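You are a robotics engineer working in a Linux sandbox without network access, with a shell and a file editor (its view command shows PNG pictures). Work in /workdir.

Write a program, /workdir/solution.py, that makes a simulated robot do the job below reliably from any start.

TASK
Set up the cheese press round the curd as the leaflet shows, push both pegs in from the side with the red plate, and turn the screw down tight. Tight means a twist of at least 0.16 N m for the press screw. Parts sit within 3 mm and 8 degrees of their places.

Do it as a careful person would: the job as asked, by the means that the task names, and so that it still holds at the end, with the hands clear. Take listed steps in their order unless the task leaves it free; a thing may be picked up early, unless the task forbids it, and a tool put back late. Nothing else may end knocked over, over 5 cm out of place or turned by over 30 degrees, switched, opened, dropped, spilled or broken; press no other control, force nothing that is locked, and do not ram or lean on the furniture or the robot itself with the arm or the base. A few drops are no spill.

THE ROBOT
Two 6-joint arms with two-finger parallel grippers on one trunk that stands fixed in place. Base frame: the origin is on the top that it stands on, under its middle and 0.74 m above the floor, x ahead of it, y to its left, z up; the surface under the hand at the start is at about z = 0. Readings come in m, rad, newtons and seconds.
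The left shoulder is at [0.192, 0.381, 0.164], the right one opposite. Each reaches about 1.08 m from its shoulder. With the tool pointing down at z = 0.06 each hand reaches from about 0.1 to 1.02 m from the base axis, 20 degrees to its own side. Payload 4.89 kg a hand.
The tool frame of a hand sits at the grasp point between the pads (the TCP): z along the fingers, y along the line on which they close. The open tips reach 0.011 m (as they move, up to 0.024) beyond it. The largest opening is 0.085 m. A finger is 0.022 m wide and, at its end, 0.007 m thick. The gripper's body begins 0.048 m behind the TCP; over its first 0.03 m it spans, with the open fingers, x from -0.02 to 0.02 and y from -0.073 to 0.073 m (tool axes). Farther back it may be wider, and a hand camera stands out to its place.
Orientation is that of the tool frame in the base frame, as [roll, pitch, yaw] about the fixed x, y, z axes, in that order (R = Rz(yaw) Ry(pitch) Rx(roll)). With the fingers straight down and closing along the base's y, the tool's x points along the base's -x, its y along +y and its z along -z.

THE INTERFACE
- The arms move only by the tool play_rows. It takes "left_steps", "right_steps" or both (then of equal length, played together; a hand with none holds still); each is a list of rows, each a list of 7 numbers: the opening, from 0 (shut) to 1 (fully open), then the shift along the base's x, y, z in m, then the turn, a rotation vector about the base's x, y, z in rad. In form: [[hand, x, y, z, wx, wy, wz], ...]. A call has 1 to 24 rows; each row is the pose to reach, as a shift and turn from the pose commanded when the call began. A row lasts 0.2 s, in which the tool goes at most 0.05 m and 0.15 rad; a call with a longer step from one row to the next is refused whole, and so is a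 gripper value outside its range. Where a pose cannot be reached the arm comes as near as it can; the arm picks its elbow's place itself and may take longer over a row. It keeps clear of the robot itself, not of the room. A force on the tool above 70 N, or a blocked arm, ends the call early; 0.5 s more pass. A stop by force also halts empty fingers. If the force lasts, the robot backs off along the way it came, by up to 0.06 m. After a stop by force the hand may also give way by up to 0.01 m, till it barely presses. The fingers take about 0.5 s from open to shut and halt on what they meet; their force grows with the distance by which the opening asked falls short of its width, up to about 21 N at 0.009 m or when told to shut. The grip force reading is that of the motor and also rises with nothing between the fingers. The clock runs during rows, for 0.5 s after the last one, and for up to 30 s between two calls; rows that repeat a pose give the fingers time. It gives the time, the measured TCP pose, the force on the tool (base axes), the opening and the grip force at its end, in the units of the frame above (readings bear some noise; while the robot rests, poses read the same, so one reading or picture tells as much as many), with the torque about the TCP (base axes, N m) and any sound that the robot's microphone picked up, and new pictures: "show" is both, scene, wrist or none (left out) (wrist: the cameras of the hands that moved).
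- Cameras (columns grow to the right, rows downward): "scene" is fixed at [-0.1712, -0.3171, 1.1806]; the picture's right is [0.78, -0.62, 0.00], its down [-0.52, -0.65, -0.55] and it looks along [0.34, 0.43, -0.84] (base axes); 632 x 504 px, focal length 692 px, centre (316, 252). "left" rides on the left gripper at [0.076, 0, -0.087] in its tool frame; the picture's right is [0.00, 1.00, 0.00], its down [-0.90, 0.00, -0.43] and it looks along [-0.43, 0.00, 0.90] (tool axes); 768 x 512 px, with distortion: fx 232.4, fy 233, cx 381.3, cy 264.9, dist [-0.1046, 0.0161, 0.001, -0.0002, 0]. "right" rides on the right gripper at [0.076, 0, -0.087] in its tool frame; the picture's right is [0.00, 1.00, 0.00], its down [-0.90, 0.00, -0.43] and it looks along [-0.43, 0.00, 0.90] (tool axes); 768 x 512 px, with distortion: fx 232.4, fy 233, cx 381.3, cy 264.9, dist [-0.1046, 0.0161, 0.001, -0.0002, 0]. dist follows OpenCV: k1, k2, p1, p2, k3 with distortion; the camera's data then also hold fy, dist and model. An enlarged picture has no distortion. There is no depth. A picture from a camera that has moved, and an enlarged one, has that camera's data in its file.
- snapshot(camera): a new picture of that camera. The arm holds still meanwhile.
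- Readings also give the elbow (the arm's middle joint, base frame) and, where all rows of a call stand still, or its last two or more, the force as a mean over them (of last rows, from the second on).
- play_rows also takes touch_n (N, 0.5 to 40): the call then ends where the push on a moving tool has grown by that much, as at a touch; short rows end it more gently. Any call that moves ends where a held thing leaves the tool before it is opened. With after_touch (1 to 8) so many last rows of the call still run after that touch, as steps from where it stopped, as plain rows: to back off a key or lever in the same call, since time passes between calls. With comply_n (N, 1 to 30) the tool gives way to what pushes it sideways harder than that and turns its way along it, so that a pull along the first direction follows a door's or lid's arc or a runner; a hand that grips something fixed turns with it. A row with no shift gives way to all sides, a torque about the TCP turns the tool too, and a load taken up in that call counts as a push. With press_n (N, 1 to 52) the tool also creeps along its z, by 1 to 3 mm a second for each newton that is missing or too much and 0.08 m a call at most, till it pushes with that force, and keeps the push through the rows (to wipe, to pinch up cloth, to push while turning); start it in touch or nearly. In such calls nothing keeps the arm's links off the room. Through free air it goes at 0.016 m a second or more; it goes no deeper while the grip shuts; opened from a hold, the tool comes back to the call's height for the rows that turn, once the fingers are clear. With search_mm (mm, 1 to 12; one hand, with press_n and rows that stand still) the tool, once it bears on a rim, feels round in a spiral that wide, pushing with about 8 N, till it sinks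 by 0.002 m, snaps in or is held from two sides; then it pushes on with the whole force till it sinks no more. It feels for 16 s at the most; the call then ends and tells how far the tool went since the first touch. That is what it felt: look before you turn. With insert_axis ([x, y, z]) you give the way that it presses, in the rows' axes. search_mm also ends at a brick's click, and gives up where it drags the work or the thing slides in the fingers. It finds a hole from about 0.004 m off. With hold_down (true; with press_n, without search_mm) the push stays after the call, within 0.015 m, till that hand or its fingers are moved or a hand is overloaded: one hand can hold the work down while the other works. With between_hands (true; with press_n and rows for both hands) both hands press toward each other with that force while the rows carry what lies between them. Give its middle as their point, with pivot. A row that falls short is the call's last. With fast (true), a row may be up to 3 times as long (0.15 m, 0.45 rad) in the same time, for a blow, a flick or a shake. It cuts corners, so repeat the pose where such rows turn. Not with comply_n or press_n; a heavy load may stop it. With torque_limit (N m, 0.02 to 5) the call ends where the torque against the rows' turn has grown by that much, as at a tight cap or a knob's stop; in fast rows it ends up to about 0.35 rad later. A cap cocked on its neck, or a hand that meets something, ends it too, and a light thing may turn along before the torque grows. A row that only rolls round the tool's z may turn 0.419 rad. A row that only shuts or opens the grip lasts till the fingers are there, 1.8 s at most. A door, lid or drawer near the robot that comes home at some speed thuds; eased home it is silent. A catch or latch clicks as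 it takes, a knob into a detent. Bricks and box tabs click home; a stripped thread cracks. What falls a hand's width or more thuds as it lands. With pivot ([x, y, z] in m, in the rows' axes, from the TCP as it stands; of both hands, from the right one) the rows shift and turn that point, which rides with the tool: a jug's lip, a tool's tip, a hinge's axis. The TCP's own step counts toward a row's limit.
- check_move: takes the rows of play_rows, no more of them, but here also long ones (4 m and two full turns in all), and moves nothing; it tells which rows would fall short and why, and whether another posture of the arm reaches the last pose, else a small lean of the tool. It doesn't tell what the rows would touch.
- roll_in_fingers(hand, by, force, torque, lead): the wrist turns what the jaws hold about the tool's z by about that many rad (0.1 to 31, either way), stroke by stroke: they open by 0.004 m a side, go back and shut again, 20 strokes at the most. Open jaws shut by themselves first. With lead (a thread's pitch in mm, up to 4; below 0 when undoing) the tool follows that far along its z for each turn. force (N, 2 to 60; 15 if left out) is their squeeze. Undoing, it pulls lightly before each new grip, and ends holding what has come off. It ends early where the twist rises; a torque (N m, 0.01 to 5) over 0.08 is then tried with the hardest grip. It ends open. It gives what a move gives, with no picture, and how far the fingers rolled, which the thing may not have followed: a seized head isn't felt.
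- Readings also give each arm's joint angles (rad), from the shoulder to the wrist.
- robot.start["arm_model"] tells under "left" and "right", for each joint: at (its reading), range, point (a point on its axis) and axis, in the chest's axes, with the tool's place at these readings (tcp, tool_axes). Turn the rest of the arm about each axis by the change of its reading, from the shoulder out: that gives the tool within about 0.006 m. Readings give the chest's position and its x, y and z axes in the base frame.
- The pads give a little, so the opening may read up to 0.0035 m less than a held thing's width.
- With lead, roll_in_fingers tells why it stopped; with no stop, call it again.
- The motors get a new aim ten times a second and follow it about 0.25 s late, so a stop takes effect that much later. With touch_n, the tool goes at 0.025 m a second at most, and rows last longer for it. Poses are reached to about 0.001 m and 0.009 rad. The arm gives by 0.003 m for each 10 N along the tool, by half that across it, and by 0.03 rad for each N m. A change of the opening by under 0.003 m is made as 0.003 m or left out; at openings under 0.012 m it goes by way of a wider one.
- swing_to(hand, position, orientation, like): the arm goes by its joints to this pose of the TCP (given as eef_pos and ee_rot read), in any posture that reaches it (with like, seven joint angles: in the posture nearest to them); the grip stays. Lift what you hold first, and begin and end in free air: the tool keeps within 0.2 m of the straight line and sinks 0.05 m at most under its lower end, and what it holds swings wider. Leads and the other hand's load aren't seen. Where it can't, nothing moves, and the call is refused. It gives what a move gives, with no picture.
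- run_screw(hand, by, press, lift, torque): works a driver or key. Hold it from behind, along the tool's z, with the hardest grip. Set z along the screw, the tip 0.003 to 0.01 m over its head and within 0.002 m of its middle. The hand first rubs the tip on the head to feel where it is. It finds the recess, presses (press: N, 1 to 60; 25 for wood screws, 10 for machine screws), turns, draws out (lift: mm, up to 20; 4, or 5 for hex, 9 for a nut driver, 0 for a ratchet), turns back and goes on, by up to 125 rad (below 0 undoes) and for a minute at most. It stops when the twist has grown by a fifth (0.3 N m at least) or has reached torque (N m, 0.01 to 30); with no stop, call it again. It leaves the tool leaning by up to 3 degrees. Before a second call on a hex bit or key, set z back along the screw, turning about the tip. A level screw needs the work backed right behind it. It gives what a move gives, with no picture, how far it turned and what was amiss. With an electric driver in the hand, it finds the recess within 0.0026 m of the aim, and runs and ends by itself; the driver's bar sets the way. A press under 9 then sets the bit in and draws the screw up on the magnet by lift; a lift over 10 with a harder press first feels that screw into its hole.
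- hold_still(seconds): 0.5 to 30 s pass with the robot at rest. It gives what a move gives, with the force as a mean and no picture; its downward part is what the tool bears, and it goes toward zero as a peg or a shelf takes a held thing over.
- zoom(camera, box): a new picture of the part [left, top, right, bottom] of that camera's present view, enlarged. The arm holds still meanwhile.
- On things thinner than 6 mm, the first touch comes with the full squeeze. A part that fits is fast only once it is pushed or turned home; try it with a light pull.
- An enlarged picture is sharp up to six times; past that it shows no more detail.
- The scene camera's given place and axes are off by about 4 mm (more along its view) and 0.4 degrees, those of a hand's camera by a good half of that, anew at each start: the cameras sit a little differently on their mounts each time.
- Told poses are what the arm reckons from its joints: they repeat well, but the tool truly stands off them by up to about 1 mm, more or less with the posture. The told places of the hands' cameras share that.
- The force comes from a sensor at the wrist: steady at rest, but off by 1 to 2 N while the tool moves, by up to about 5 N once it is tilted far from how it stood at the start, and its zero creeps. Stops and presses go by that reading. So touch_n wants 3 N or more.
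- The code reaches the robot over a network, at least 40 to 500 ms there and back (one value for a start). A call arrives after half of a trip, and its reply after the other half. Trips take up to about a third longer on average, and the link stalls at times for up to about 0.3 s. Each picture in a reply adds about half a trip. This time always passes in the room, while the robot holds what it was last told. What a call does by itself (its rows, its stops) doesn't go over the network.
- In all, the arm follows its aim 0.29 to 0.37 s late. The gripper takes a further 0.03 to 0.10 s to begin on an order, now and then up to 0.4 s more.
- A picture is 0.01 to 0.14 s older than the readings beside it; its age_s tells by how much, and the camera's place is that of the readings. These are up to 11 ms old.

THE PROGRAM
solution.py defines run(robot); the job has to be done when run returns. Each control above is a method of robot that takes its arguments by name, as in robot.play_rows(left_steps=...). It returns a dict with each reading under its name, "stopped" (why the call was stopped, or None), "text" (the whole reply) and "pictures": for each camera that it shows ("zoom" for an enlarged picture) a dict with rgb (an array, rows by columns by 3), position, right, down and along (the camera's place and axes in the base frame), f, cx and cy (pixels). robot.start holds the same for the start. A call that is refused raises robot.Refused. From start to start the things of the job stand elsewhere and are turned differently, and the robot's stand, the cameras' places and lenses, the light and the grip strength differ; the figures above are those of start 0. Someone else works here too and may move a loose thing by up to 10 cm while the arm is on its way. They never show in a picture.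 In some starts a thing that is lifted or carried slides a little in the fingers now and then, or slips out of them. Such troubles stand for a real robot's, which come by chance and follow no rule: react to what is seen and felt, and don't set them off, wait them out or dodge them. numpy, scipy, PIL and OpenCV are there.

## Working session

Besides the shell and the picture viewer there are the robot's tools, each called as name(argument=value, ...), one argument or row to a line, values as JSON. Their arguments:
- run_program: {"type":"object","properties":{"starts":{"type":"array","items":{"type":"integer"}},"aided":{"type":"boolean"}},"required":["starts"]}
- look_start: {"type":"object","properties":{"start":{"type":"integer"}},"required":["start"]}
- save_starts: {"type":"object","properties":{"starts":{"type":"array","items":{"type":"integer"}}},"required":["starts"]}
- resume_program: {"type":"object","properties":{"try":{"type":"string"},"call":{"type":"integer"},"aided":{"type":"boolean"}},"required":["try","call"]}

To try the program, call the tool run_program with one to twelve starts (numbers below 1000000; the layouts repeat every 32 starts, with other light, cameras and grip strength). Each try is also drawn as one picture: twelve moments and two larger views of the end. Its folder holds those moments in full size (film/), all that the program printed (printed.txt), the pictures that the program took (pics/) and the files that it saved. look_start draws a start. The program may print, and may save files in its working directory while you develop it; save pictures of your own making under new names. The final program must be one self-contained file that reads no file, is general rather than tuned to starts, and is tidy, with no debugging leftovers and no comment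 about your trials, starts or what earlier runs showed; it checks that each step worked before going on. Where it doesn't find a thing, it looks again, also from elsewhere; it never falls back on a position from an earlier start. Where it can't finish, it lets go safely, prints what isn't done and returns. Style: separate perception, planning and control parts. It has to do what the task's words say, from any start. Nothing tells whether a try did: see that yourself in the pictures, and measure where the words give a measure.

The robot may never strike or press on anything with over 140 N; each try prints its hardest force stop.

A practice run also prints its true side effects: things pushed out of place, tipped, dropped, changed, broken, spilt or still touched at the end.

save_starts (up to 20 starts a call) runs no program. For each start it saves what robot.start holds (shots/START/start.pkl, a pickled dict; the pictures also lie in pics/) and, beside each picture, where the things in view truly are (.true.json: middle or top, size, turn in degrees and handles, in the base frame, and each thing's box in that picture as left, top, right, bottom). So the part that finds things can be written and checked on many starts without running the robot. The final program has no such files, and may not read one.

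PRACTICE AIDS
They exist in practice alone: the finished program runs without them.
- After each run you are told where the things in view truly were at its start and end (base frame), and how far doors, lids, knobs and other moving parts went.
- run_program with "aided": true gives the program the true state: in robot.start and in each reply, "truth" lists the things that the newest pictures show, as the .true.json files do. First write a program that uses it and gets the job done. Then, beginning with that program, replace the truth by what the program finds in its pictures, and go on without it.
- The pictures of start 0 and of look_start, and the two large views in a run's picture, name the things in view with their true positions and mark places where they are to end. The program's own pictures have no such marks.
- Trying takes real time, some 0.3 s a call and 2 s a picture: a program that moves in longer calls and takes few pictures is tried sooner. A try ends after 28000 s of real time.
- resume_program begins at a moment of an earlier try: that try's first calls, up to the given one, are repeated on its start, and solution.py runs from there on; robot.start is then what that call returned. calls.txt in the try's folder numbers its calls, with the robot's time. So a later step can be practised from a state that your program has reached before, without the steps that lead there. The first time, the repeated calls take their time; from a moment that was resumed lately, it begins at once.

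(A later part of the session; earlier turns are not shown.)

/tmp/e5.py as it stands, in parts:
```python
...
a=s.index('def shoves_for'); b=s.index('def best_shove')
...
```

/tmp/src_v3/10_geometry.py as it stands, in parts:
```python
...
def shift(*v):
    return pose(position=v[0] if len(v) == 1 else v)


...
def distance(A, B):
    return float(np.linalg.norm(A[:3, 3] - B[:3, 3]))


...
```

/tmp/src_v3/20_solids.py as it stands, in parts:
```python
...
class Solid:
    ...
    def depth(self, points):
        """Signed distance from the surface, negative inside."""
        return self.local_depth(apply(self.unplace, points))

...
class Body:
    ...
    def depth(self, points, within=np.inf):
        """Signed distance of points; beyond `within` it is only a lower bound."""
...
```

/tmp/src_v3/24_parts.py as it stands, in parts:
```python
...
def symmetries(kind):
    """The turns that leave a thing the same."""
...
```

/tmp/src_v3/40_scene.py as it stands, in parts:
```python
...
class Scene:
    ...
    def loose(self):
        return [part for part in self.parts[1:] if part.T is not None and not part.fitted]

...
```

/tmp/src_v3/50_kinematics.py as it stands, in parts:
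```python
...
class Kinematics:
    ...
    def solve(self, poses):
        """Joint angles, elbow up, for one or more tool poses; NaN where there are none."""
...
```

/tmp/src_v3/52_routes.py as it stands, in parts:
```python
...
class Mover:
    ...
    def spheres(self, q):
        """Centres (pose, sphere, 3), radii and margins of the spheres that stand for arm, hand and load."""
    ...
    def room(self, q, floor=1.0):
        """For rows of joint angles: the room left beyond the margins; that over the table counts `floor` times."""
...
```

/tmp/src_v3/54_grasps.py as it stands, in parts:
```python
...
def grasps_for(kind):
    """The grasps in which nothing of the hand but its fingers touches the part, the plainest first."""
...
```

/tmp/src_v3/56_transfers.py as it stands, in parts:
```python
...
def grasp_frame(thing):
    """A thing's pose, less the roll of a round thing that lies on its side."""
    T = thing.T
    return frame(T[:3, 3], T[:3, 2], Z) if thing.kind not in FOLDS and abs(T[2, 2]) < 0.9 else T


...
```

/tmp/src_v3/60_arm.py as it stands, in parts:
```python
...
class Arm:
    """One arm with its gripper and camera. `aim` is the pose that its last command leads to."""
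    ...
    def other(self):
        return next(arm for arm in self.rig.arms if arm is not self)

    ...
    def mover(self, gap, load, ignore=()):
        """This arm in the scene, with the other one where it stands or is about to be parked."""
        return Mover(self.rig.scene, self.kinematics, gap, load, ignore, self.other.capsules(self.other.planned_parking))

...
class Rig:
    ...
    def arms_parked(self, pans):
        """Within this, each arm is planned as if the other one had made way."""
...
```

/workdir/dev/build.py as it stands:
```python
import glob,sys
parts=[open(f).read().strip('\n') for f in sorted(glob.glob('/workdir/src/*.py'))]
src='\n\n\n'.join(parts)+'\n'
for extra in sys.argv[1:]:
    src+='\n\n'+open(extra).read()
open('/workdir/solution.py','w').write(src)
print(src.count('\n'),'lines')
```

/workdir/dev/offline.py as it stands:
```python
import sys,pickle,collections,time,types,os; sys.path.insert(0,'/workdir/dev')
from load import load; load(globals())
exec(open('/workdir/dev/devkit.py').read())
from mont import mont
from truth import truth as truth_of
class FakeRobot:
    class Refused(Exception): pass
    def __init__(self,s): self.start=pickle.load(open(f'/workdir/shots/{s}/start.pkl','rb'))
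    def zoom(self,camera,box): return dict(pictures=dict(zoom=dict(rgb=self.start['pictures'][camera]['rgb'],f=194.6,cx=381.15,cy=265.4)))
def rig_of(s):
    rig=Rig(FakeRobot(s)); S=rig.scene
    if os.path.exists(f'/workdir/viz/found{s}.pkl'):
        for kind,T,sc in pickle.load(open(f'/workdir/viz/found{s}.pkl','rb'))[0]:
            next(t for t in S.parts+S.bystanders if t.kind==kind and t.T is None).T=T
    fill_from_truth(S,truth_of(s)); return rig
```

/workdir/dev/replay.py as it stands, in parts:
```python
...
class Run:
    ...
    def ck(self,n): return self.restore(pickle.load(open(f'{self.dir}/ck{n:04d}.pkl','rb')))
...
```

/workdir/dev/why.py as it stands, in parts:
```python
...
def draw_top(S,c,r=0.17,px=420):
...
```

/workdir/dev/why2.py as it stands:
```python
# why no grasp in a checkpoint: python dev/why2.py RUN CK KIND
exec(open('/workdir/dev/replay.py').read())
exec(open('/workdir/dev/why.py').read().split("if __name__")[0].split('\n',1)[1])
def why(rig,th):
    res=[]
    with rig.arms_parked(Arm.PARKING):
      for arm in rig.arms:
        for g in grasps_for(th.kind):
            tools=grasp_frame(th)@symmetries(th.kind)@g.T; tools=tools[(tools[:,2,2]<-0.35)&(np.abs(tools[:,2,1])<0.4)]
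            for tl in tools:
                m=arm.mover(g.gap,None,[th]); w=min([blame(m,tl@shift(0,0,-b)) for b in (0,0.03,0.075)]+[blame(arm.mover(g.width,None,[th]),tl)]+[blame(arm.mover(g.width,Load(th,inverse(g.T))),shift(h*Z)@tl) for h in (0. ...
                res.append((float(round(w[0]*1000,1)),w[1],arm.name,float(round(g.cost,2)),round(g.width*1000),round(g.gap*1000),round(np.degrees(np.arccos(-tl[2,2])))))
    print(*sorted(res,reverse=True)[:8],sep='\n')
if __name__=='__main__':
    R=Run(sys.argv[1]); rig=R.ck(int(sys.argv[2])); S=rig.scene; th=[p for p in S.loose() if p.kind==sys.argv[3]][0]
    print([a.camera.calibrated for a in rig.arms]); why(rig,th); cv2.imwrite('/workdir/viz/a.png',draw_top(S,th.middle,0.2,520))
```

View /workdir/runs/065_start210/film.png

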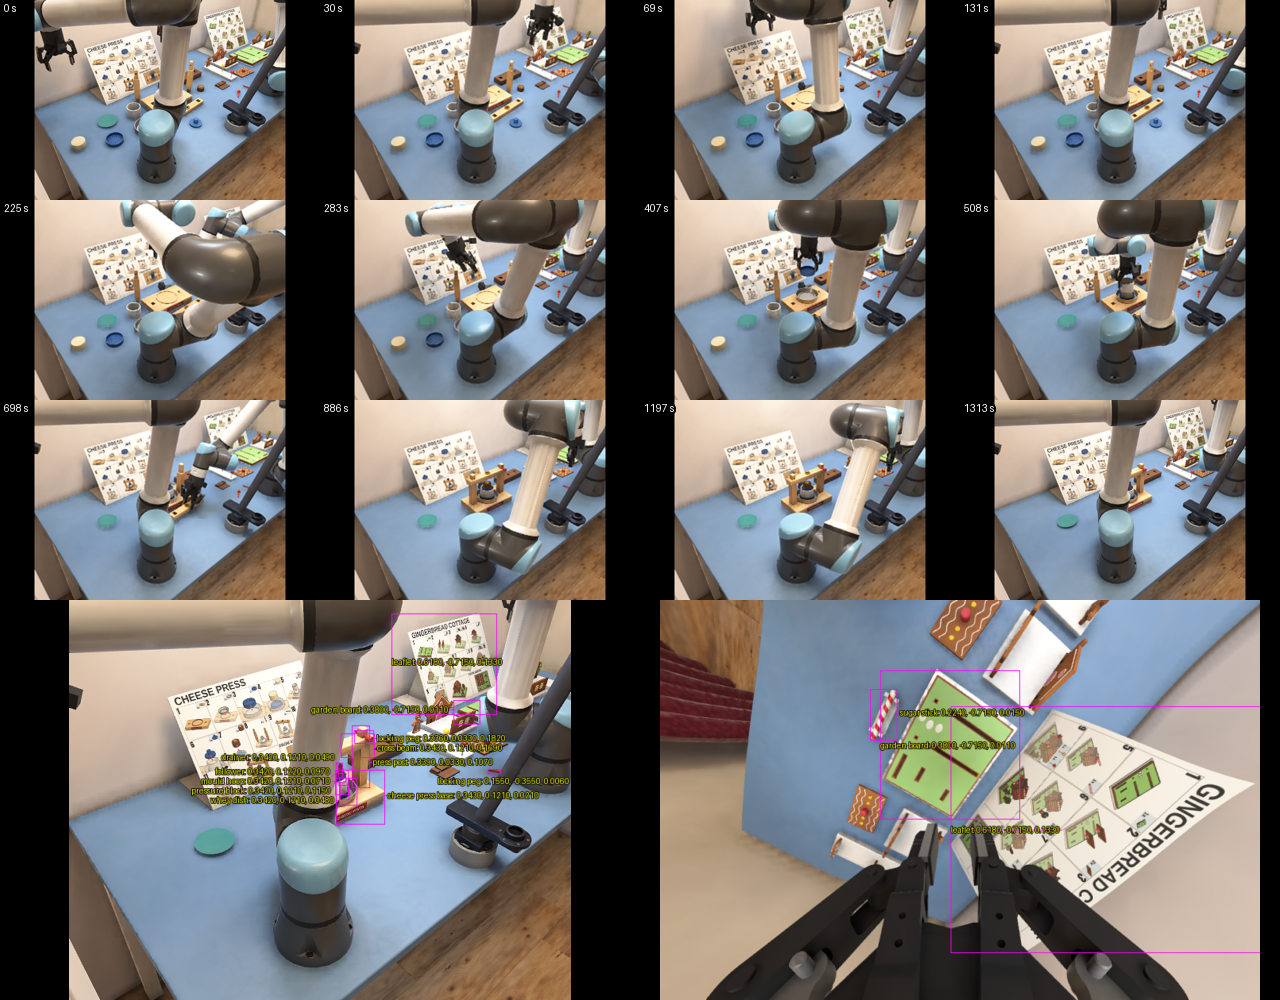

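```bash
cd /workdir && python dev/build.py; ls runs/065_start210/ck* | tr '\n' ' ' | sed 's#runs/065_start210/##g'; cat dev/why.py; cat dev/clear_fit.py | head -60; grep -h -A14 "== peg peg" runs/0[3-6]*/log.txt | grep -E "== peg peg|grip gap" | grep -A1 "w8/" | cut -c1-150 | grep -v "^--" | grep -B1 "grip gap" | head -60
```

```text
3266 lines
ck0102.pkl ck0137.pkl ck0164.pkl ck0191.pkl ck0216.pkl ck0241.pkl ck0265.pkl ck0291.pkl ck0315.pkl ck0343.pkl ck0367.pkl ck0381.pkl ck0390.pkl ck0404.pkl ck0425.pkl ck0431.pkl ck0437.pkl ck0443.pkl ck0449.pkl ck0455.pkl ck0461.pkl ck0467.pkl ck0473.pkl ck0479.pkl ck0485.pkl exec(open('/workdir/dev/offline.py').read())
def setq(arm,q):
    a=np.array(arm.rig.state[arm.name+'_joint angles'],float); a[Kinematics.JOINTS]=q; arm.rig.state[arm.name+'_joint angles']=a
def draw_top(S,c,r=0.17,px=420):
    im=np.full((px,px,3),255,np.uint8); P=lambda p:((np.asarray(p)[...,:2]-c[:2])/r*px/2+px/2)[...,::-1].astype(np.int32)
    if S.clutter is not None:
        g=np.stack(np.meshgrid(np.linspace(-r,r,px)+c[0],np.linspace(-r,r,px)+c[1],[0.004],indexing='ij'),-1).reshape(-1,3)
        im[(ndimage.map_coordinates(S.clutter,((g-S.LOW)/S.CELL).T,order=1,mode='nearest')<0).reshape(px,px)]=(200,230,200)
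    for t in S.known():
        for so in t.body.solids: cv2.polylines(im,[cv2.convexHull(P(apply(t.T,so.hull)))],True,(0,0,0),1)
        cv2.putText(im,t.kind,tuple(map(int,P(t.middle))),0,0.4,(255,0,0))
    for b in ((0.06,0.42),(0.06,-0.42)): cv2.circle(im,tuple(map(int,P(b))),int(0.078/r*px/2),(0,0,255))
    return im
def blame(m,T):
    q=m.kinematics.solve(T[None])
    if np.isnan(q).any(): return -1,'ik'
    c,r,mg=m.spheres(q); room=m.room(q,8)[0]; need=r+mg; best=(9,'')
    for t in m.scene.known(m.ignore):
        d=t.body.depth(apply(inverse(t.T),c[0]))-need; i=np.argmin(d); best=min(best,(d[i],f'{t.kind}#{i-45}r{r[i]*1000:.0f}'))
    d=8*(c[0,:,2]-need); i=np.argmin(d); best=min(best,(d[i],f'floor#{i-45}'))
    return room,(best[1] if abs(best[0]-room)<1e-3 else 'robot/clutter')
if __name__=='__main__':
  ims=[]
  for spec in sys.argv[1:]:
    s,want=spec.split(','); rig=rig_of(int(s)); S=rig.scene
    for arm in rig.arms: setq(arm,arm.parking())
    for kind in KIT[1:]:
        things=[t for t in S.parts if t.kind==kind and not t.fitted and t.T is not None]; places=open_places(S,kind)
        if kind==want:
            for th in things:
                if plan_transfer(rig.arms,[th],places): continue
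                res=[]
                for arm in rig.arms:
                    for g in grasps_for(kind):
                        T=th.T
                        if kind not in FOLDS and abs(T[2,2])<0.9: T=frame(T[:3,3],T[:3,2],Z)
                        tools=T@symmetries(kind)@g.T; tools=tools[(tools[:,2,2]<-0.35)&(np.abs(tools[:,2,1])<0.4)]
                        for tl in tools:
                            m=arm.mover(g.gap,None,[th]); w=min([blame(m,tl@shift(0,0,-b)) for b in (0,0.03,0.075)]+[blame(arm.mover(g.width,None,[th]),tl)])
                            res.append((round(w[0]*1000,1),w[1],arm.name,round(g.cost,2)))
                print(s,kind,np.round(th.middle,3),*sorted(res,reverse=True)[:5]); ims.append(draw_top(S,th.middle))
            break
        th=things[0]; th.T=places[0].T; th.fitted=True; th.side=places[0].side
  mont(ims,'/workdir/viz/a.png',4,1)
exec(open('/workdir/dev/offline.py').read())
P=pickle.load(open('/workdir/runs/031_start0/probes.pkl','rb')); rig=Rig(FakeRobot(0)); arms={a.name:a for a in rig.arms}
R=arms['right']; L=arms['left']
def segdist(a0,a1,b0,b1):
    # vectorised segment-segment distance by alternating projections
    u=a1-a0; v=b1-b0; w=a0-b0
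    a=(u*u).sum(-1)+1e-12; b=(u*v).sum(-1); c=(v*v).sum(-1)+1e-12; d=(u*w).sum(-1); e=(v*w).sum(-1)
    s=np.clip((b*e-c*d)/np.maximum(a*c-b*b,1e-12),0,1); t=np.clip((b*s+e)/c,0,1); s=np.clip((b*t-d)/a,0,1)
    return np.linalg.norm(w+s[...,None]*u-t[...,None]*v,axis=-1)
def men(k,q):
    c=k.chain(q); side,link,el,wr,kn=(c[n] for n in ('side','link','elbow','wrist','knuckle')); tz=c['tool'][:,:3,2]; B=k.base+0*side
    up=unit(el-B); fo=unit(wr-el)
    return dict(col=(B-0.1*Z,B+0.02*Z,0.06),sh=(B+0.038*side,B+0.158*side,0.06),up=(B+0.138*side,B+0.138*side+0.4*up,0.05),
      el=(el+0.027*side,el+0.147*side,0.055),fo=(el+0.007*side+0.01*fo,el+0.007*side+0.39*fo,0.038),w1=(wr-0.013*side,wr+0.127*side,0.04),
      w2=(kn-0.11*link,kn+0.01*link,0.04),w3=(kn-0.02*tz,kn+0.06*tz,0.04)),c['tool']
if __name__=='__main__':
  for tag in ('own','other'):
    S=[p for p in P if p[0]==tag and p[3]!='ok' and (tag=='own')==('body' in p[3])]
    q=np.array([p[2] for p in S]); oq=np.array([p[4] for p in S]); gap=np.array([p[5] for p in S])
    A,T=men(R.kinematics,q); B=men(L.kinematics,oq)[0] if tag=='other' else {k:A[k] for k in ('col','sh','up')}
    D={}
    for i in (('fo','w1','w2','w3') if tag=='own' else A):
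        for j in B:
            if i=='fo' and j=='up' and tag=='own': continue
            D[i,j]=segdist(*A[i][:2],*B[j][:2])-A[i][2]-B[j][2]
    for j in B:
        d={k:[] for k in ('pad','link','body','cam')}
        for n in range(len(S)):
            h=hand_spheres(round(gap[n]*1000)); c=apply(T[n],h[:,:3]); x=segdist(c,c,B[j][0][n],B[j][1][n])-h[:,3]-B[j][2]
            d['pad'].append(x[h[:,4]<2*MM].min()); d['link'].append(x[h[:,4]==3*MM].min()); d['body'].append(x[-6:-3].min()); d['cam'].append(x[-3:].min())
        for k in d: D[k,j]=np.array(d[k])
    keys=list(D); M=np.array([D[k] for k in keys]); w=M.argmin(0)
    print(tag)
    for i,k in enumerate(keys):
        if (w==i).sum(): print(k,(w==i).sum(),np.round(np.percentile(M[i,w==i]*1000,[0,10,50,90,100])),' all-min',np.round(np.percentile(M[i]*1000,[0,1,3])))
[378 716s c152] == peg peg left cost 6.59 g2.94 w8/15 tilt 31 side None at [ 0.13  -0.316  0.008] park -2.1
[388 742s c152]     grip gap 0.0 f22.9
[378 733s c196] == peg peg right cost 7.14 g3.74 w8/15 tilt 23 side None at [ 0.393 -0.343  0.006] park -1.0
[387 760s c196]     grip gap 8.0 f44.6
[428 836s c207] == peg peg right cost 6.16 g2.50 w8/15 tilt 7 side None at [ 0.326 -0.487  0.007] park -1.0
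[436 857s c207]     grip gap 7.6 f44.7
[370 735s c207] == peg peg left cost 10.86 g2.80 w8/26 tilt 6 side None at [ 0.151 -0.334  0.007] park -2.1
[378 756s c207]     grip gap 7.7 f44.3
--
[363 778s c330] == peg peg left cost 10.70 g2.80 w8/26 tilt 6 side None at [ 0.151 -0.334  0.006] park -2.1
[372 816s c332]     grip gap 8.0 f43.4
[405 868s c226] == peg peg right cost 5.66 g2.44 w8/26 tilt 19 side None at [ 0.384 -0.147  0.008] park -1.0
[413 904s c226]     grip gap 7.9 f40.7
[329 674s c215] == peg peg right cost 8.01 g2.79 w8/26 tilt 51 side None at [ 0.172 -0.354  0.006] park -1.0
[340 718s c220]     grip gap 7.9 f44.3
--
[476 969s c307] == peg peg left cost 13.62 g3.29 w8/15 tilt 18 side None at [0.516 0.102 0.029] park -1.0
[486 1015s c307]     grip gap 8.2 f31.8
[395 907s c300] == peg peg left cost 12.58 g3.29 w8/15 tilt 44 side None at [ 0.13  -0.314  0.011] park -2.1
[404 954s c300]     grip gap 7.9 f30.7
[370 762s c184] == peg peg right cost 8.05 g2.79 w8/26 tilt 51 side None at [ 0.172 -0.355  0.006] park -1.0
[381 804s c188]     grip gap 7.9 f42.7
[434 1020s c271] == peg peg left cost 6.11 g2.44 w8/26 tilt 31 side None at [0.457 0.356 0.006] park -1.0
[442 1056s c272]     grip gap 8.0 f28.1
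[517 1164s c284] == peg peg left cost 12.02 g2.80 w8/26 tilt 6 side None at [ 0.153 -0.335  0.006] park -2.1
[525 1190s c285]     grip gap 7.7 f36.9
[422 1038s c77] == peg peg right cost 5.22 g2.44 w8/26 tilt 31 side None at [ 0.365 -0.139  0.007] park -1.0
[430 1078s c77]     grip gap 7.9 f43.6
[533 1336s c342] == peg peg right cost 4.92 g2.00 w8/26 tilt 6 side None at [ 0.32  -0.144  0.006] park -1.0
[541 1365s c342]     grip gap 8.0 f42.2
--
[513 1180s c361] == peg peg left cost 8.15 g2.80 w8/26 tilt 6 side None at [ 0.151 -0.335  0.006] park -2.1
[521 1209s c361]     grip gap 8.0 f44.0
[571 1318s c843] == peg peg right cost 6.67 g2.44 w8/26 tilt 32 side None at [ 0.421 -0.187  0.041] park -1.0
[580 1366s c843]     grip gap 8.0 f39.5
[392 905s c339] == peg peg left cost 11.66 g2.80 w8/26 tilt 6 side None at [ 0.151 -0.333  0.007] park -2.1
[403 946s c341]     grip gap 0.0 f22.6
```

```bash
cd /workdir && cat src/50_kinematics.py; sed -n 1,100p src/24_parts.py
```

```text
# ======================================================================================
# Planning: kinematics
# ======================================================================================


class Kinematics:
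    """Closed-form kinematics of one arm; the left arm is the mirror image of the right."""

    JOINTS = [0, 1, 3, 4, 5, 6]

    def __init__(self, model, chest):
        point = np.array(model["point"])[self.JOINTS] + chest
        axis = np.array(model["axis"])[self.JOINTS]
        self.mirror = np.array([1.0, np.sign(axis[0, 2]), 1.0])
        self.limits = np.array(model["range"])[self.JOINTS] + [0.04, -0.04]
        self.base = point[0]
        across = axis[1] * self.mirror[1]
        self.shoulder_offset, self.wrist_offset = (point[[1, 4]] - self.base) @ across
        self.upper_arm = np.linalg.norm(np.cross(point[2] - point[1], across))
        self.forearm = np.linalg.norm(np.cross(point[3] - point[2], across))
        self.wrist = abs((point[5] - point[4]) @ axis[4])
        self.hand = abs((np.array(model["tcp"]) + chest - point[4]) @ axis[5])

    def chain(self, q):
        """For rows of joint angles: named points and directions of the arm, and the tool's poses."""
        q = np.atleast_2d(q)
        cos, sin = (lambda a: np.cos(a)[:, None]), (lambda a: np.sin(a)[:, None])
        out, side = cos(q[:, 0]) * X + sin(q[:, 0]) * Y, cos(q[:, 0]) * Y - sin(q[:, 0]) * X
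        pitch, lean = q[:, 1] + q[:, 2] - q[:, 3], q[:, 4] - np.pi / 2
        link = cos(pitch) * out - sin(pitch) * Z
        tool_z = -cos(lean) * (sin(pitch) * out + cos(pitch) * Z) - sin(lean) * side
        tool_x = -cos(q[:, 5]) * link - sin(q[:, 5]) * np.cross(tool_z, link)
        elbow = self.upper_arm * (sin(q[:, 1]) * out + cos(q[:, 1]) * Z)
        wrist = elbow + self.forearm * (sin(q[:, 1] + q[:, 2]) * out + cos(q[:, 1] + q[:, 2]) * Z)
        knuckle = wrist + self.wrist_offset * side + self.wrist * link
        side, link, tool_z, tool_x, elbow, wrist, knuckle = (
            v * self.mirror for v in (side, link, tool_z, tool_x, elbow, wrist, knuckle))
        T = np.tile(np.eye(4), (len(q), 1, 1))
        T[:, :3] = np.stack([tool_x, np.cross(tool_z, tool_x), tool_z, self.base + knuckle + self.hand * tool_z], -1)
        return dict(side=side, link=link, elbow=self.base + elbow, wrist=self.base + wrist,
                    knuckle=self.base + knuckle, tool=T)

    def forward(self, q):
        return self.chain(q)["tool"][0]

    def solve(self, poses):
        """Joint angles, elbow up, for one or more tool poses; NaN where there are none."""
        T = np.reshape(poses, (-1, 4, 4))
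        tool_x, tool_z = T[:, :3, 0] * self.mirror, T[:, :3, 2] * self.mirror
        knuckle = (T[:, :3, 3] - self.base) * self.mirror - self.hand * tool_z
        dot = lambda a, b: np.sum(a * b, -1)
        with np.errstate(invalid="ignore", divide="ignore"):
            pan = wrap(np.arctan2(knuckle[:, 1], knuckle[:, 0])
                       - np.arcsin(self.wrist_offset / np.hypot(knuckle[:, 0], knuckle[:, 1])))
            out = np.outer(np.cos(pan), X) + np.outer(np.sin(pan), Y)
            lean = np.arcsin(np.clip(-dot(tool_z, np.cross(Z, out)), -1, 1))
            pitch = np.arctan2(-dot(tool_z, out), -tool_z[:, 2])
            link = np.cos(pitch)[:, None] * out - np.outer(np.sin(pitch), Z)
            wrist = knuckle - self.wrist * link
            roll = np.arctan2(-dot(tool_x, np.cross(tool_z, link)), -dot(tool_x, link))
        q = self.from_polar(np.column_stack([pan, dot(wrist, out), wrist[:, 2], pitch, lean, roll]))
        return q if np.ndim(poses) == 3 else q[0]

    def to_polar(self, q):
        """A posture as pan, the wrist's reach and height, and the hand's pitch, lean and roll."""
        lengths, angles = np.array([self.upper_arm, self.forearm]), np.array([q[1], q[1] + q[2]])
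        return np.array([q[0], lengths @ np.sin(angles), lengths @ np.cos(angles), q[1] + q[2] - q[3],
                         q[4] - np.pi / 2, q[5]])

    def from_polar(self, rows):
        pan, far, high, pitch, lean, roll = rows.T
        with np.errstate(invalid="ignore"):
            elbow = np.arccos((far ** 2 + high ** 2 - self.upper_arm ** 2 - self.forearm ** 2)
                              / (2 * self.upper_arm * self.forearm))
            shoulder = np.arctan2(far, high) - np.arctan2(self.forearm * np.sin(elbow),
                                                          self.upper_arm + self.forearm * np.cos(elbow))
            q = np.column_stack([pan, shoulder, elbow, shoulder + elbow - pitch, lean + np.pi / 2, roll])
            allowed = np.all((q > self.limits[:, 0]) & (q < self.limits[:, 1]), 1) & (np.abs(pan) < 2.2)
            regular = (elbow > 0.3) & (elbow < 2.76) & (np.abs(lean) < 1.25) & (far + self.wrist * np.cos(pitch) > 0.09)
        q[~(allowed & regular)] = np.nan
        return q

    def sweep(self, a, b):
        """Closely spaced joint angles from one polar posture to another."""
        travel = np.abs(b - a) @ [max(a[1], b[1]) + 0.2, 1, 1, 0.35, 0.35, 0.12]
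        return self.from_polar(a + np.linspace(0, 1, int(travel / 0.012) + 2)[:, None] * (b - a))
# ======================================================================================
# The kit: each part's shape in millimetres, with z up as it stands in the finished press
# ======================================================================================


def profile(colour, *vertices, **options):
    return Lathe([tuple(MM * v for v in vertex) for vertex in vertices], colour, **options)


def plank(half_x, half_y, low, high, colour="wood", x=0.0, y=0.0, radius=0.0, bevel=None, place=None):
    return Block(MM * np.array([x - half_x, y - half_y, low]), MM * np.array([x + half_x, y + half_y, high]),
                 colour, MM * radius, bevel and tuple(MM * v for v in bevel), place)


def tipped(degrees, axis=X):
    return turn(axis, np.radians(degrees))


BASE_TOP, POST_SPAN = 0.036, 0.088
POST_FOOT, POST_SHOULDER, POST_HOLE = 0.024, 0.143, 0.171
BEAM_SIDE, PEG_SHAFT, PEG_LENGTH = 0.018, 0.0452, 0.0612
SCREW_KNOB, SCREW_PITCH = 0.08, 1.75 * MM
CURD_WIDTH = 0.056

# The drainer's floor mirrors the lamps, so it is given no colour.
BODIES = {
    "base": Body([plank(118, 68, 0, 36, radius=3), plank(40, 0.4, 6, 30, "red", y=-68),
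                  profile("wood", (52, 36), (56.8, 36), (56, 40.8), (53.4, 40.8), (52, 38))],
                 [plank(9, 10.1, 11, 36, x=x) for x in (-88, 88)]),
    "dish": Body([profile("steel", (0, 0), (50, 0), (58, 24), (55.8, 24), (48.6, 3.8), (42, 3.8), (41.2, 7.9),
                          (39.8, 7.9), (38.8, 3.8), (0, 3.8))]),
    "drainer": Body([profile("blue", (34.1, 0), (38, 0), (38, 18), (35.3, 18), (34.1, 16), (34.1, 5)),
                     profile(None, (0, 0), (36, 0), (36, 5), (0, 5))]),
    "curd": Body([profile("cream", (0, 0), (28, 0, 3.9), (28, 36, 3.9), (0, 36))]),
    "hoop": Body([profile("white", (29.8, 0), (33.4, 0), (33.4, 51.8, 0.8), (29.8, 51.8))]),
    "follower": Body([profile("blue", (0, 0), (29.4, 0), (29.4, 10), (11, 10), (11, 30.5), (9.6, 33), (0, 33))]),
    "block": Body([profile("brown", (0, 11.7), (11.5, 11.7), (12, 0), (20, 0), (19.7, 24, 2.5), (0, 24)),
                   profile("brass", (0, 24), (11, 24), (11, 25.6), (0, 25.6))]),
    "post": Body([plank(14, 15, 24, 143, radius=2), plank(8.7, 9.8, 0, 24), plank(9, 10, 143, 191, bevel=(1.9, 2.4))],
                 [profile(None, (0, -10), (4.1, -10), (4.1, 10), (0, 10), place=shift(POST_HOLE * Z) @ tipped(90))]),
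    "beam": Body([plank(112, 18, 0, 23.5, radius=2),
                  profile("brass", (6.4, 23.5), (14, 23.5), (14, 28.2), (7.8, 28.2), (6.4, 26.2))],
                 [plank(9.3, 10.3, 0, 23.5, x=x) for x in (-88, 88)]
                 + [profile(None, (0, -1), (6.3, -1), (6.3, 30), (0, 30))]),
    "peg": Body([profile("red", (0, 0), (2.35, 0), (3.82, 4.5), (3.82, 45.2), (7.82, 45.2), (7.82, 58.4, 1), (6.6, 61.2),
                         (0, 61.2))], spacing=1.5 * MM),
    "screw": Body([profile("steel", (0, 0), (4.85, 0), (4.85, 2.4), (5.6, 3.3), (5.6, 60.5), (0, 60.5), roughness=1.8),
                   profile("black", (0, 60.5), (9.7, 60.5), (9.7, 68.5), (20, 71.9), (0, 71.9)),
                   Star(25.55 * MM, 71.9 * MM, 88.1 * MM, 4 * MM, 6, 2.15 * MM, "black")], spacing=2 * MM),
    "leaflet": Body([plank(210, 152, -1, 0, "paper", y=152, place=shift(-0.0965 * Y) @ tipped(60.6)),
                     plank(210, 73, 0, 80, None, y=23), plank(210, 42, 80, 160, None, y=38),
                     plank(210, 12, 160, 230, None, y=47)], spacing=10 * MM),
    "holder": Body([plank(88, 32, 0, 34, "brown", radius=2)], spacing=5 * MM),
    "rest": Body([plank(34, 30, 0, 5, "brown"), plank(34, 14, 5, 14, "brown", y=10)]),
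    "saucer": Body([profile("green", (0, 0), (44, 0), (45.5, 8), (0, 8))]),
}

KIT = ("base", "dish", "drainer", "curd", "hoop", "follower", "block", "post", "post", "beam", "peg", "peg", "screw")
BYSTANDERS = ("leaflet", "leaflet", "holder", "rest", "saucer")

# How many equal turns about z leave a thing the same; the others are round.
FOLDS = {"base": 1, "post": 2, "beam": 2, "leaflet": 1, "holder": 2, "rest": 1}
REVERSIBLE = ("curd", "hoop")

# The ways in which a thing can rest besides upright.
TOPPLED = {"curd": [tipped(90)], "hoop": [tipped(90)], "block": [tipped(90), tipped(180)],
           "follower": [tipped(132), tipped(180)], "post": [tipped(90), tipped(90, Y)], "beam": [tipped(90)],
           "peg": [tipped(83.7), tipped(180)], "screw": [tipped(75.3), tipped(180)]}


@lru_cache(None)
def skin_of(kind):
    """Points on a thing's outside, with their normals and colours."""
    body = BODIES[kind]
    return body.skin(np.clip(body.radius / 14, 2 * MM, 20 * MM))


def lowest_point(kind, T):
    body = BODIES[kind]
    ridges = body.ridges
    return (apply(T, ridges.point)[:, 2] - ridges.radius).min()


def set_down(kind, R, floor=0.0):
    """The pose of a thing so turned, with its middle over the origin and its lowest point on a floor."""
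    T = R @ shift(-BODIES[kind].middle)
    return shift((floor - lowest_point(kind, T)) * Z) @ T


@lru_cache(None)
def rests_of(kind):
    """The poses in which a thing rests on the bare table."""
    return [set_down(kind, R) for R in [np.eye(4)] + TOPPLED.get(kind, [])]


@lru_cache(None)
def perches_of(kind):
    """Poses, roughly, in which a thing that has fallen may lie on other things or lean against them."""
    if kind not in KIT[1:]:
        return []
```

```bash
cd /workdir && cat > /tmp/w210.py <<'E'
exec(open('/workdir/dev/why2.py').read().split("if __name__=='__main__':\n    R=Run(sys.argv[1])")[0])
R=Run('065_start210'); rig=R.ck(int(sys.argv[1])); S=rig.scene; th=[p for p in S.loose() if p.kind=='peg'][0]
print(th.middle, th.T[:3,2], [a.kinematics.base for a in rig.arms])
def blame2(m,T):
    q=m.kinematics.solve(T[None])
    if np.isnan(q).any(): return -1,'ik',0
    c,r,mg=m.spheres(q); need=r+mg; out=[]
    for i,cap in enumerate(S.stand+m.others):
        d=cap.depth(c[0])-need; d[:(0 if cap in m.others else 20)]=9; k=np.argmin(d); out.append((d[k]-cap.berth,f'cap{i}#{k-45}'))
    d=S.distance(c,need+0.03,m.ignore)[0]-need; k=np.argmin(d); out.append((d[k],f'scene#{k-45}'))
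    d=8*(c[0,:,2]-need); k=np.argmin(d); out.append((d[k],f'floor#{k-45}'))
    return m.room(q,8)[0],min(out)[1],min(out)[0]
for pans in (Arm.PARKING,Arm.PARKING_FAR_OUT):
  with rig.arms_parked(pans):
    for arm in rig.arms:
        res=[]
        for g in grasps_for('peg'):
            tools=grasp_frame(th)@symmetries(th.kind)@g.T; tools=tools[(tools[:,2,2]<-0.35)&(np.abs(tools[:,2,1])<0.4)]
            for tl in tools:
                m=arm.mover(g.gap,None,[th]); w=min([blame2(m,tl@shift(0,0,-b)) for b in (0,0.03,0.075)])
                if w[0]>-0.02: res.append((round(w[0]*1000,1),w[1],round(w[2]*1000,1),float(round(g.cost,2)),round(g.width*1000),round(g.gap*1000),np.round(tl[:3,2],2).tolist(),np.round(tl[:3,0],1).tolist()))
        print(arm.name,np.round(arm.other.planned_parking,2)); print(*[str(r).replace('np.float64','') for r in sorted(res,reverse=True)[:10]],sep='\n')
cv2.imwrite('/workdir/viz/a.png',draw_top(S,th.middle,0.25,620))
E
python /tmp/w210.py 381; python /tmp/w210.py 425 | tail -23
```

```text
[ 0.15210547 -0.33415078  0.00682429] [-0.99294725 -0.04934175  0.10780143] [array([0.0598, 0.42  , 0.1641]), array([ 0.0598, -0.42  ,  0.1641])]
left [-1.   -0.15  1.72  1.57  1.57  0.  ]
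((-18.2), 'cap9#218', (-50.2), 5.15, 61, 65, [0.07, -0.7, -0.71], [-0.1, 0.7, -0.7])
((-18.2), 'cap9#218', (-50.2), 4.15, 61, 68, [0.07, -0.7, -0.71], [-0.1, 0.7, -0.7])
((-18.2), 'cap9#218', (-50.2), 3.65, 61, 79, [0.07, -0.7, -0.71], [-0.1, 0.7, -0.7])
right [-1.   -0.15  1.72  1.57  1.57  0.  ]
((1.8), 'cap7#7', (-15.6), 3.65, 61, 79, [0.07, -0.7, -0.71], [0.1, -0.7, 0.7])
((1.8), 'cap7#15', (-15.6), 3.65, 61, 79, [0.07, -0.7, -0.71], [-0.1, 0.7, -0.7])
((-3.6), 'cap7#7', (-14.6), 3.65, 61, 79, [0.1, -0.86, -0.51], [0.1, -0.5, 0.9])
((-8.1), 'cap7#7', (-12.7), 4.15, 61, 68, [0.07, -0.7, -0.71], [0.1, -0.7, 0.7])
((-8.1), 'cap7#15', (-12.7), 4.15, 61, 68, [0.07, -0.7, -0.71], [-0.1, 0.7, -0.7])
((-8.2), 'floor#3', (-8.2), 3.94, 8, 12, [-0.5, -0.26, -0.82], [-0.9, 0.1, 0.5])
((-11.1), 'floor#3', (-11.1), 2.94, 8, 15, [-0.5, -0.26, -0.82], [-0.9, 0.1, 0.5])
((-12.4), 'floor#7', (-12.4), 5.15, 61, 65, [0.07, -0.7, -0.71], [-0.1, 0.7, -0.7])
((-12.4), 'floor#15', (-12.4), 5.15, 61, 65, [0.07, -0.7, -0.71], [0.1, -0.7, 0.7])
((-14.6), 'scene#218', (-14.6), 2.2, 16, 20, [-0.71, -0.23, -0.67], [-0.7, 0.1, 0.7])
left [-2.15 -0.15  1.72  1.57  1.57  0.  ]
((1.8), 'cap9#193', (-13.1), 4.3, 8, 12, [-0.11, -0.01, -0.99], [1.0, 0.0, -0.1])
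((1.8), 'cap7#7', (-15.6), 3.65, 61, 79, [0.07, -0.7, -0.71], [0.1, -0.7, 0.7])
((1.8), 'cap7#15', (-15.6), 3.65, 61, 79, [0.07, -0.7, -0.71], [-0.1, 0.7, -0.7])
((1.8), 'cap7#137', (-16.5), 3.65, 61, 79, [0.02, -0.26, -0.97], [-0.1, 1.0, -0.3])
((1.7), 'cap9#193', (-13.4), 3.3, 8, 15, [-0.11, -0.01, -0.99], [1.0, 0.0, -0.1])
((1.6), 'cap9#193', (-14.6), 2.8, 8, 26, [-0.11, -0.01, -0.99], [1.0, 0.0, -0.1])
((1.5), 'cap7#189', (-20.4), 4.8, 16, 20, [-0.09, -0.26, -0.96], [1.0, 0.0, -0.1])
((1.4), 'cap7#189', (-21.2), 3.8, 16, 23, [-0.09, -0.26, -0.96], [1.0, 0.0, -0.1])
((1.3), 'cap7#137', (-22.4), 3.0, 61, 79, [0.02, -0.26, -0.97], [-0.1, 1.0, -0.3])
((1.2), 'cap9#193', (-19.4), 4.3, 8, 12, [-0.11, -0.01, -0.99], [1.0, 0.0, -0.1])
right [-1.9  -0.45  1.85  1.4   1.57  0.  ]
((1.8), 'cap7#7', (-15.6), 3.65, 61, 79, [0.07, -0.7, -0.71], [0.1, -0.7, 0.7])
((1.8), 'cap7#15', (-15.6), 3.65, 61, 79, [0.07, -0.7, -0.71], [-0.1, 0.7, -0.7])
((-3.6), 'cap7#7', (-14.6), 3.65, 61, 79, [0.1, -0.86, -0.51], [0.1, -0.5, 0.9])
((-8.1), 'cap7#7', (-12.7), 4.15, 61, 68, [0.07, -0.7, -0.71], [0.1, -0.7, 0.7])
((-8.1), 'cap7#15', (-12.7), 4.15, 61, 68, [0.07, -0.7, -0.71], [-0.1, 0.7, -0.7])
((-8.2), 'floor#3', (-8.2), 3.94, 8, 12, [-0.5, -0.26, -0.82], [-0.9, 0.1, 0.5])
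((-11.1), 'floor#3', (-11.1), 2.94, 8, 15, [-0.5, -0.26, -0.82], [-0.9, 0.1, 0.5])
((-12.4), 'floor#7', (-12.4), 5.15, 61, 65, [0.07, -0.7, -0.71], [-0.1, 0.7, -0.7])
((-12.4), 'floor#15', (-12.4), 5.15, 61, 65, [0.07, -0.7, -0.71], [0.1, -0.7, 0.7])
((-14.6), 'scene#218', (-14.6), 2.2, 16, 20, [-0.71, -0.23, -0.67], [-0.7, 0.1, 0.7])
((-16.0), 'cap7#199', (-37.1), 4.15, 61, 68, [0.36, -0.79, -0.51], [0.3, -0.4, 0.9])
left [-2.15 -0.15  1.72  1.57  1.57  0.  ]
((0.3), 'cap9#218', (-29.0), 4.3, 8, 12, [-0.1, -0.04, -0.99], [0.9, 0.4, -0.1])
((0.3), 'cap9#218', (-29.0), 3.3, 8, 15, [-0.1, -0.04, -0.99], [0.9, 0.4, -0.1])
((0.3), 'cap9#218', (-29.0), 2.8, 8, 26, [-0.1, -0.04, -0.99], [0.9, 0.4, -0.1])
((-4.1), 'cap9#220', (-32.4), 3.94, 8, 12, [-0.48, -0.18, -0.86], [-0.8, -0.3, 0.5])
((-4.1), 'cap9#220', (-32.4), 2.94, 8, 15, [-0.48, -0.18, -0.86], [-0.8, -0.3, 0.5])
((-4.1), 'cap9#220', (-32.4), 2.44, 8, 26, [-0.48, -0.18, -0.86], [-0.8, -0.3, 0.5])
((-5.1), 'cap9#220', (-23.6), 3.94, 8, 12, [-0.48, -0.18, -0.86], [-0.8, -0.3, 0.5])
((-5.1), 'cap9#220', (-23.6), 2.94, 8, 15, [-0.48, -0.18, -0.86], [-0.8, -0.3, 0.5])
((-5.1), 'cap9#220', (-23.6), 2.44, 8, 26, [-0.48, -0.18, -0.86], [-0.8, -0.3, 0.5])
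((-5.8), 'cap9#218', (-34.4), 4.3, 8, 12, [-0.1, -0.04, -0.99], [0.9, 0.4, -0.1])
right [-1.9  -0.45  1.85  1.4   1.57  0.  ]
((-6.9), 'cap8#220', (-5.3), 3.94, 8, 12, [-0.48, -0.18, -0.86], [-0.8, -0.3, 0.5])
((-6.9), 'cap8#220', (-5.3), 2.94, 8, 15, [-0.48, -0.18, -0.86], [-0.8, -0.3, 0.5])
((-6.9), 'cap8#220', (-5.3), 2.44, 8, 26, [-0.48, -0.18, -0.86], [-0.8, -0.3, 0.5])
((-9.0), 'floor#3', (-9.0), 3.94, 8, 12, [-0.4, -0.4, -0.83], [-0.8, -0.2, 0.5])
((-11.3), 'cap7#11', (-21.3), 2.2, 16, 20, [-0.6, -0.44, -0.67], [-0.7, -0.1, 0.7])
((-11.9), 'floor#3', (-11.9), 2.94, 8, 15, [-0.4, -0.4, -0.83], [-0.8, -0.2, 0.5])
((-13.7), 'cap7#11', (-21.5), 1.2, 16, 23, [-0.6, -0.44, -0.67], [-0.7, -0.1, 0.7])
((-14.2), 'cap8#221', (-18.0), 3.94, 8, 12, [-0.56, 0.04, -0.83], [-0.8, -0.4, 0.5])
((-14.2), 'cap8#221', (-18.0), 2.94, 8, 15, [-0.56, 0.04, -0.83], [-0.8, -0.4, 0.5])
((-16.0), 'cap7#199', (-37.1), 4.15, 61, 68, [0.36, -0.79, -0.51], [0.3, -0.4, 0.9])
```

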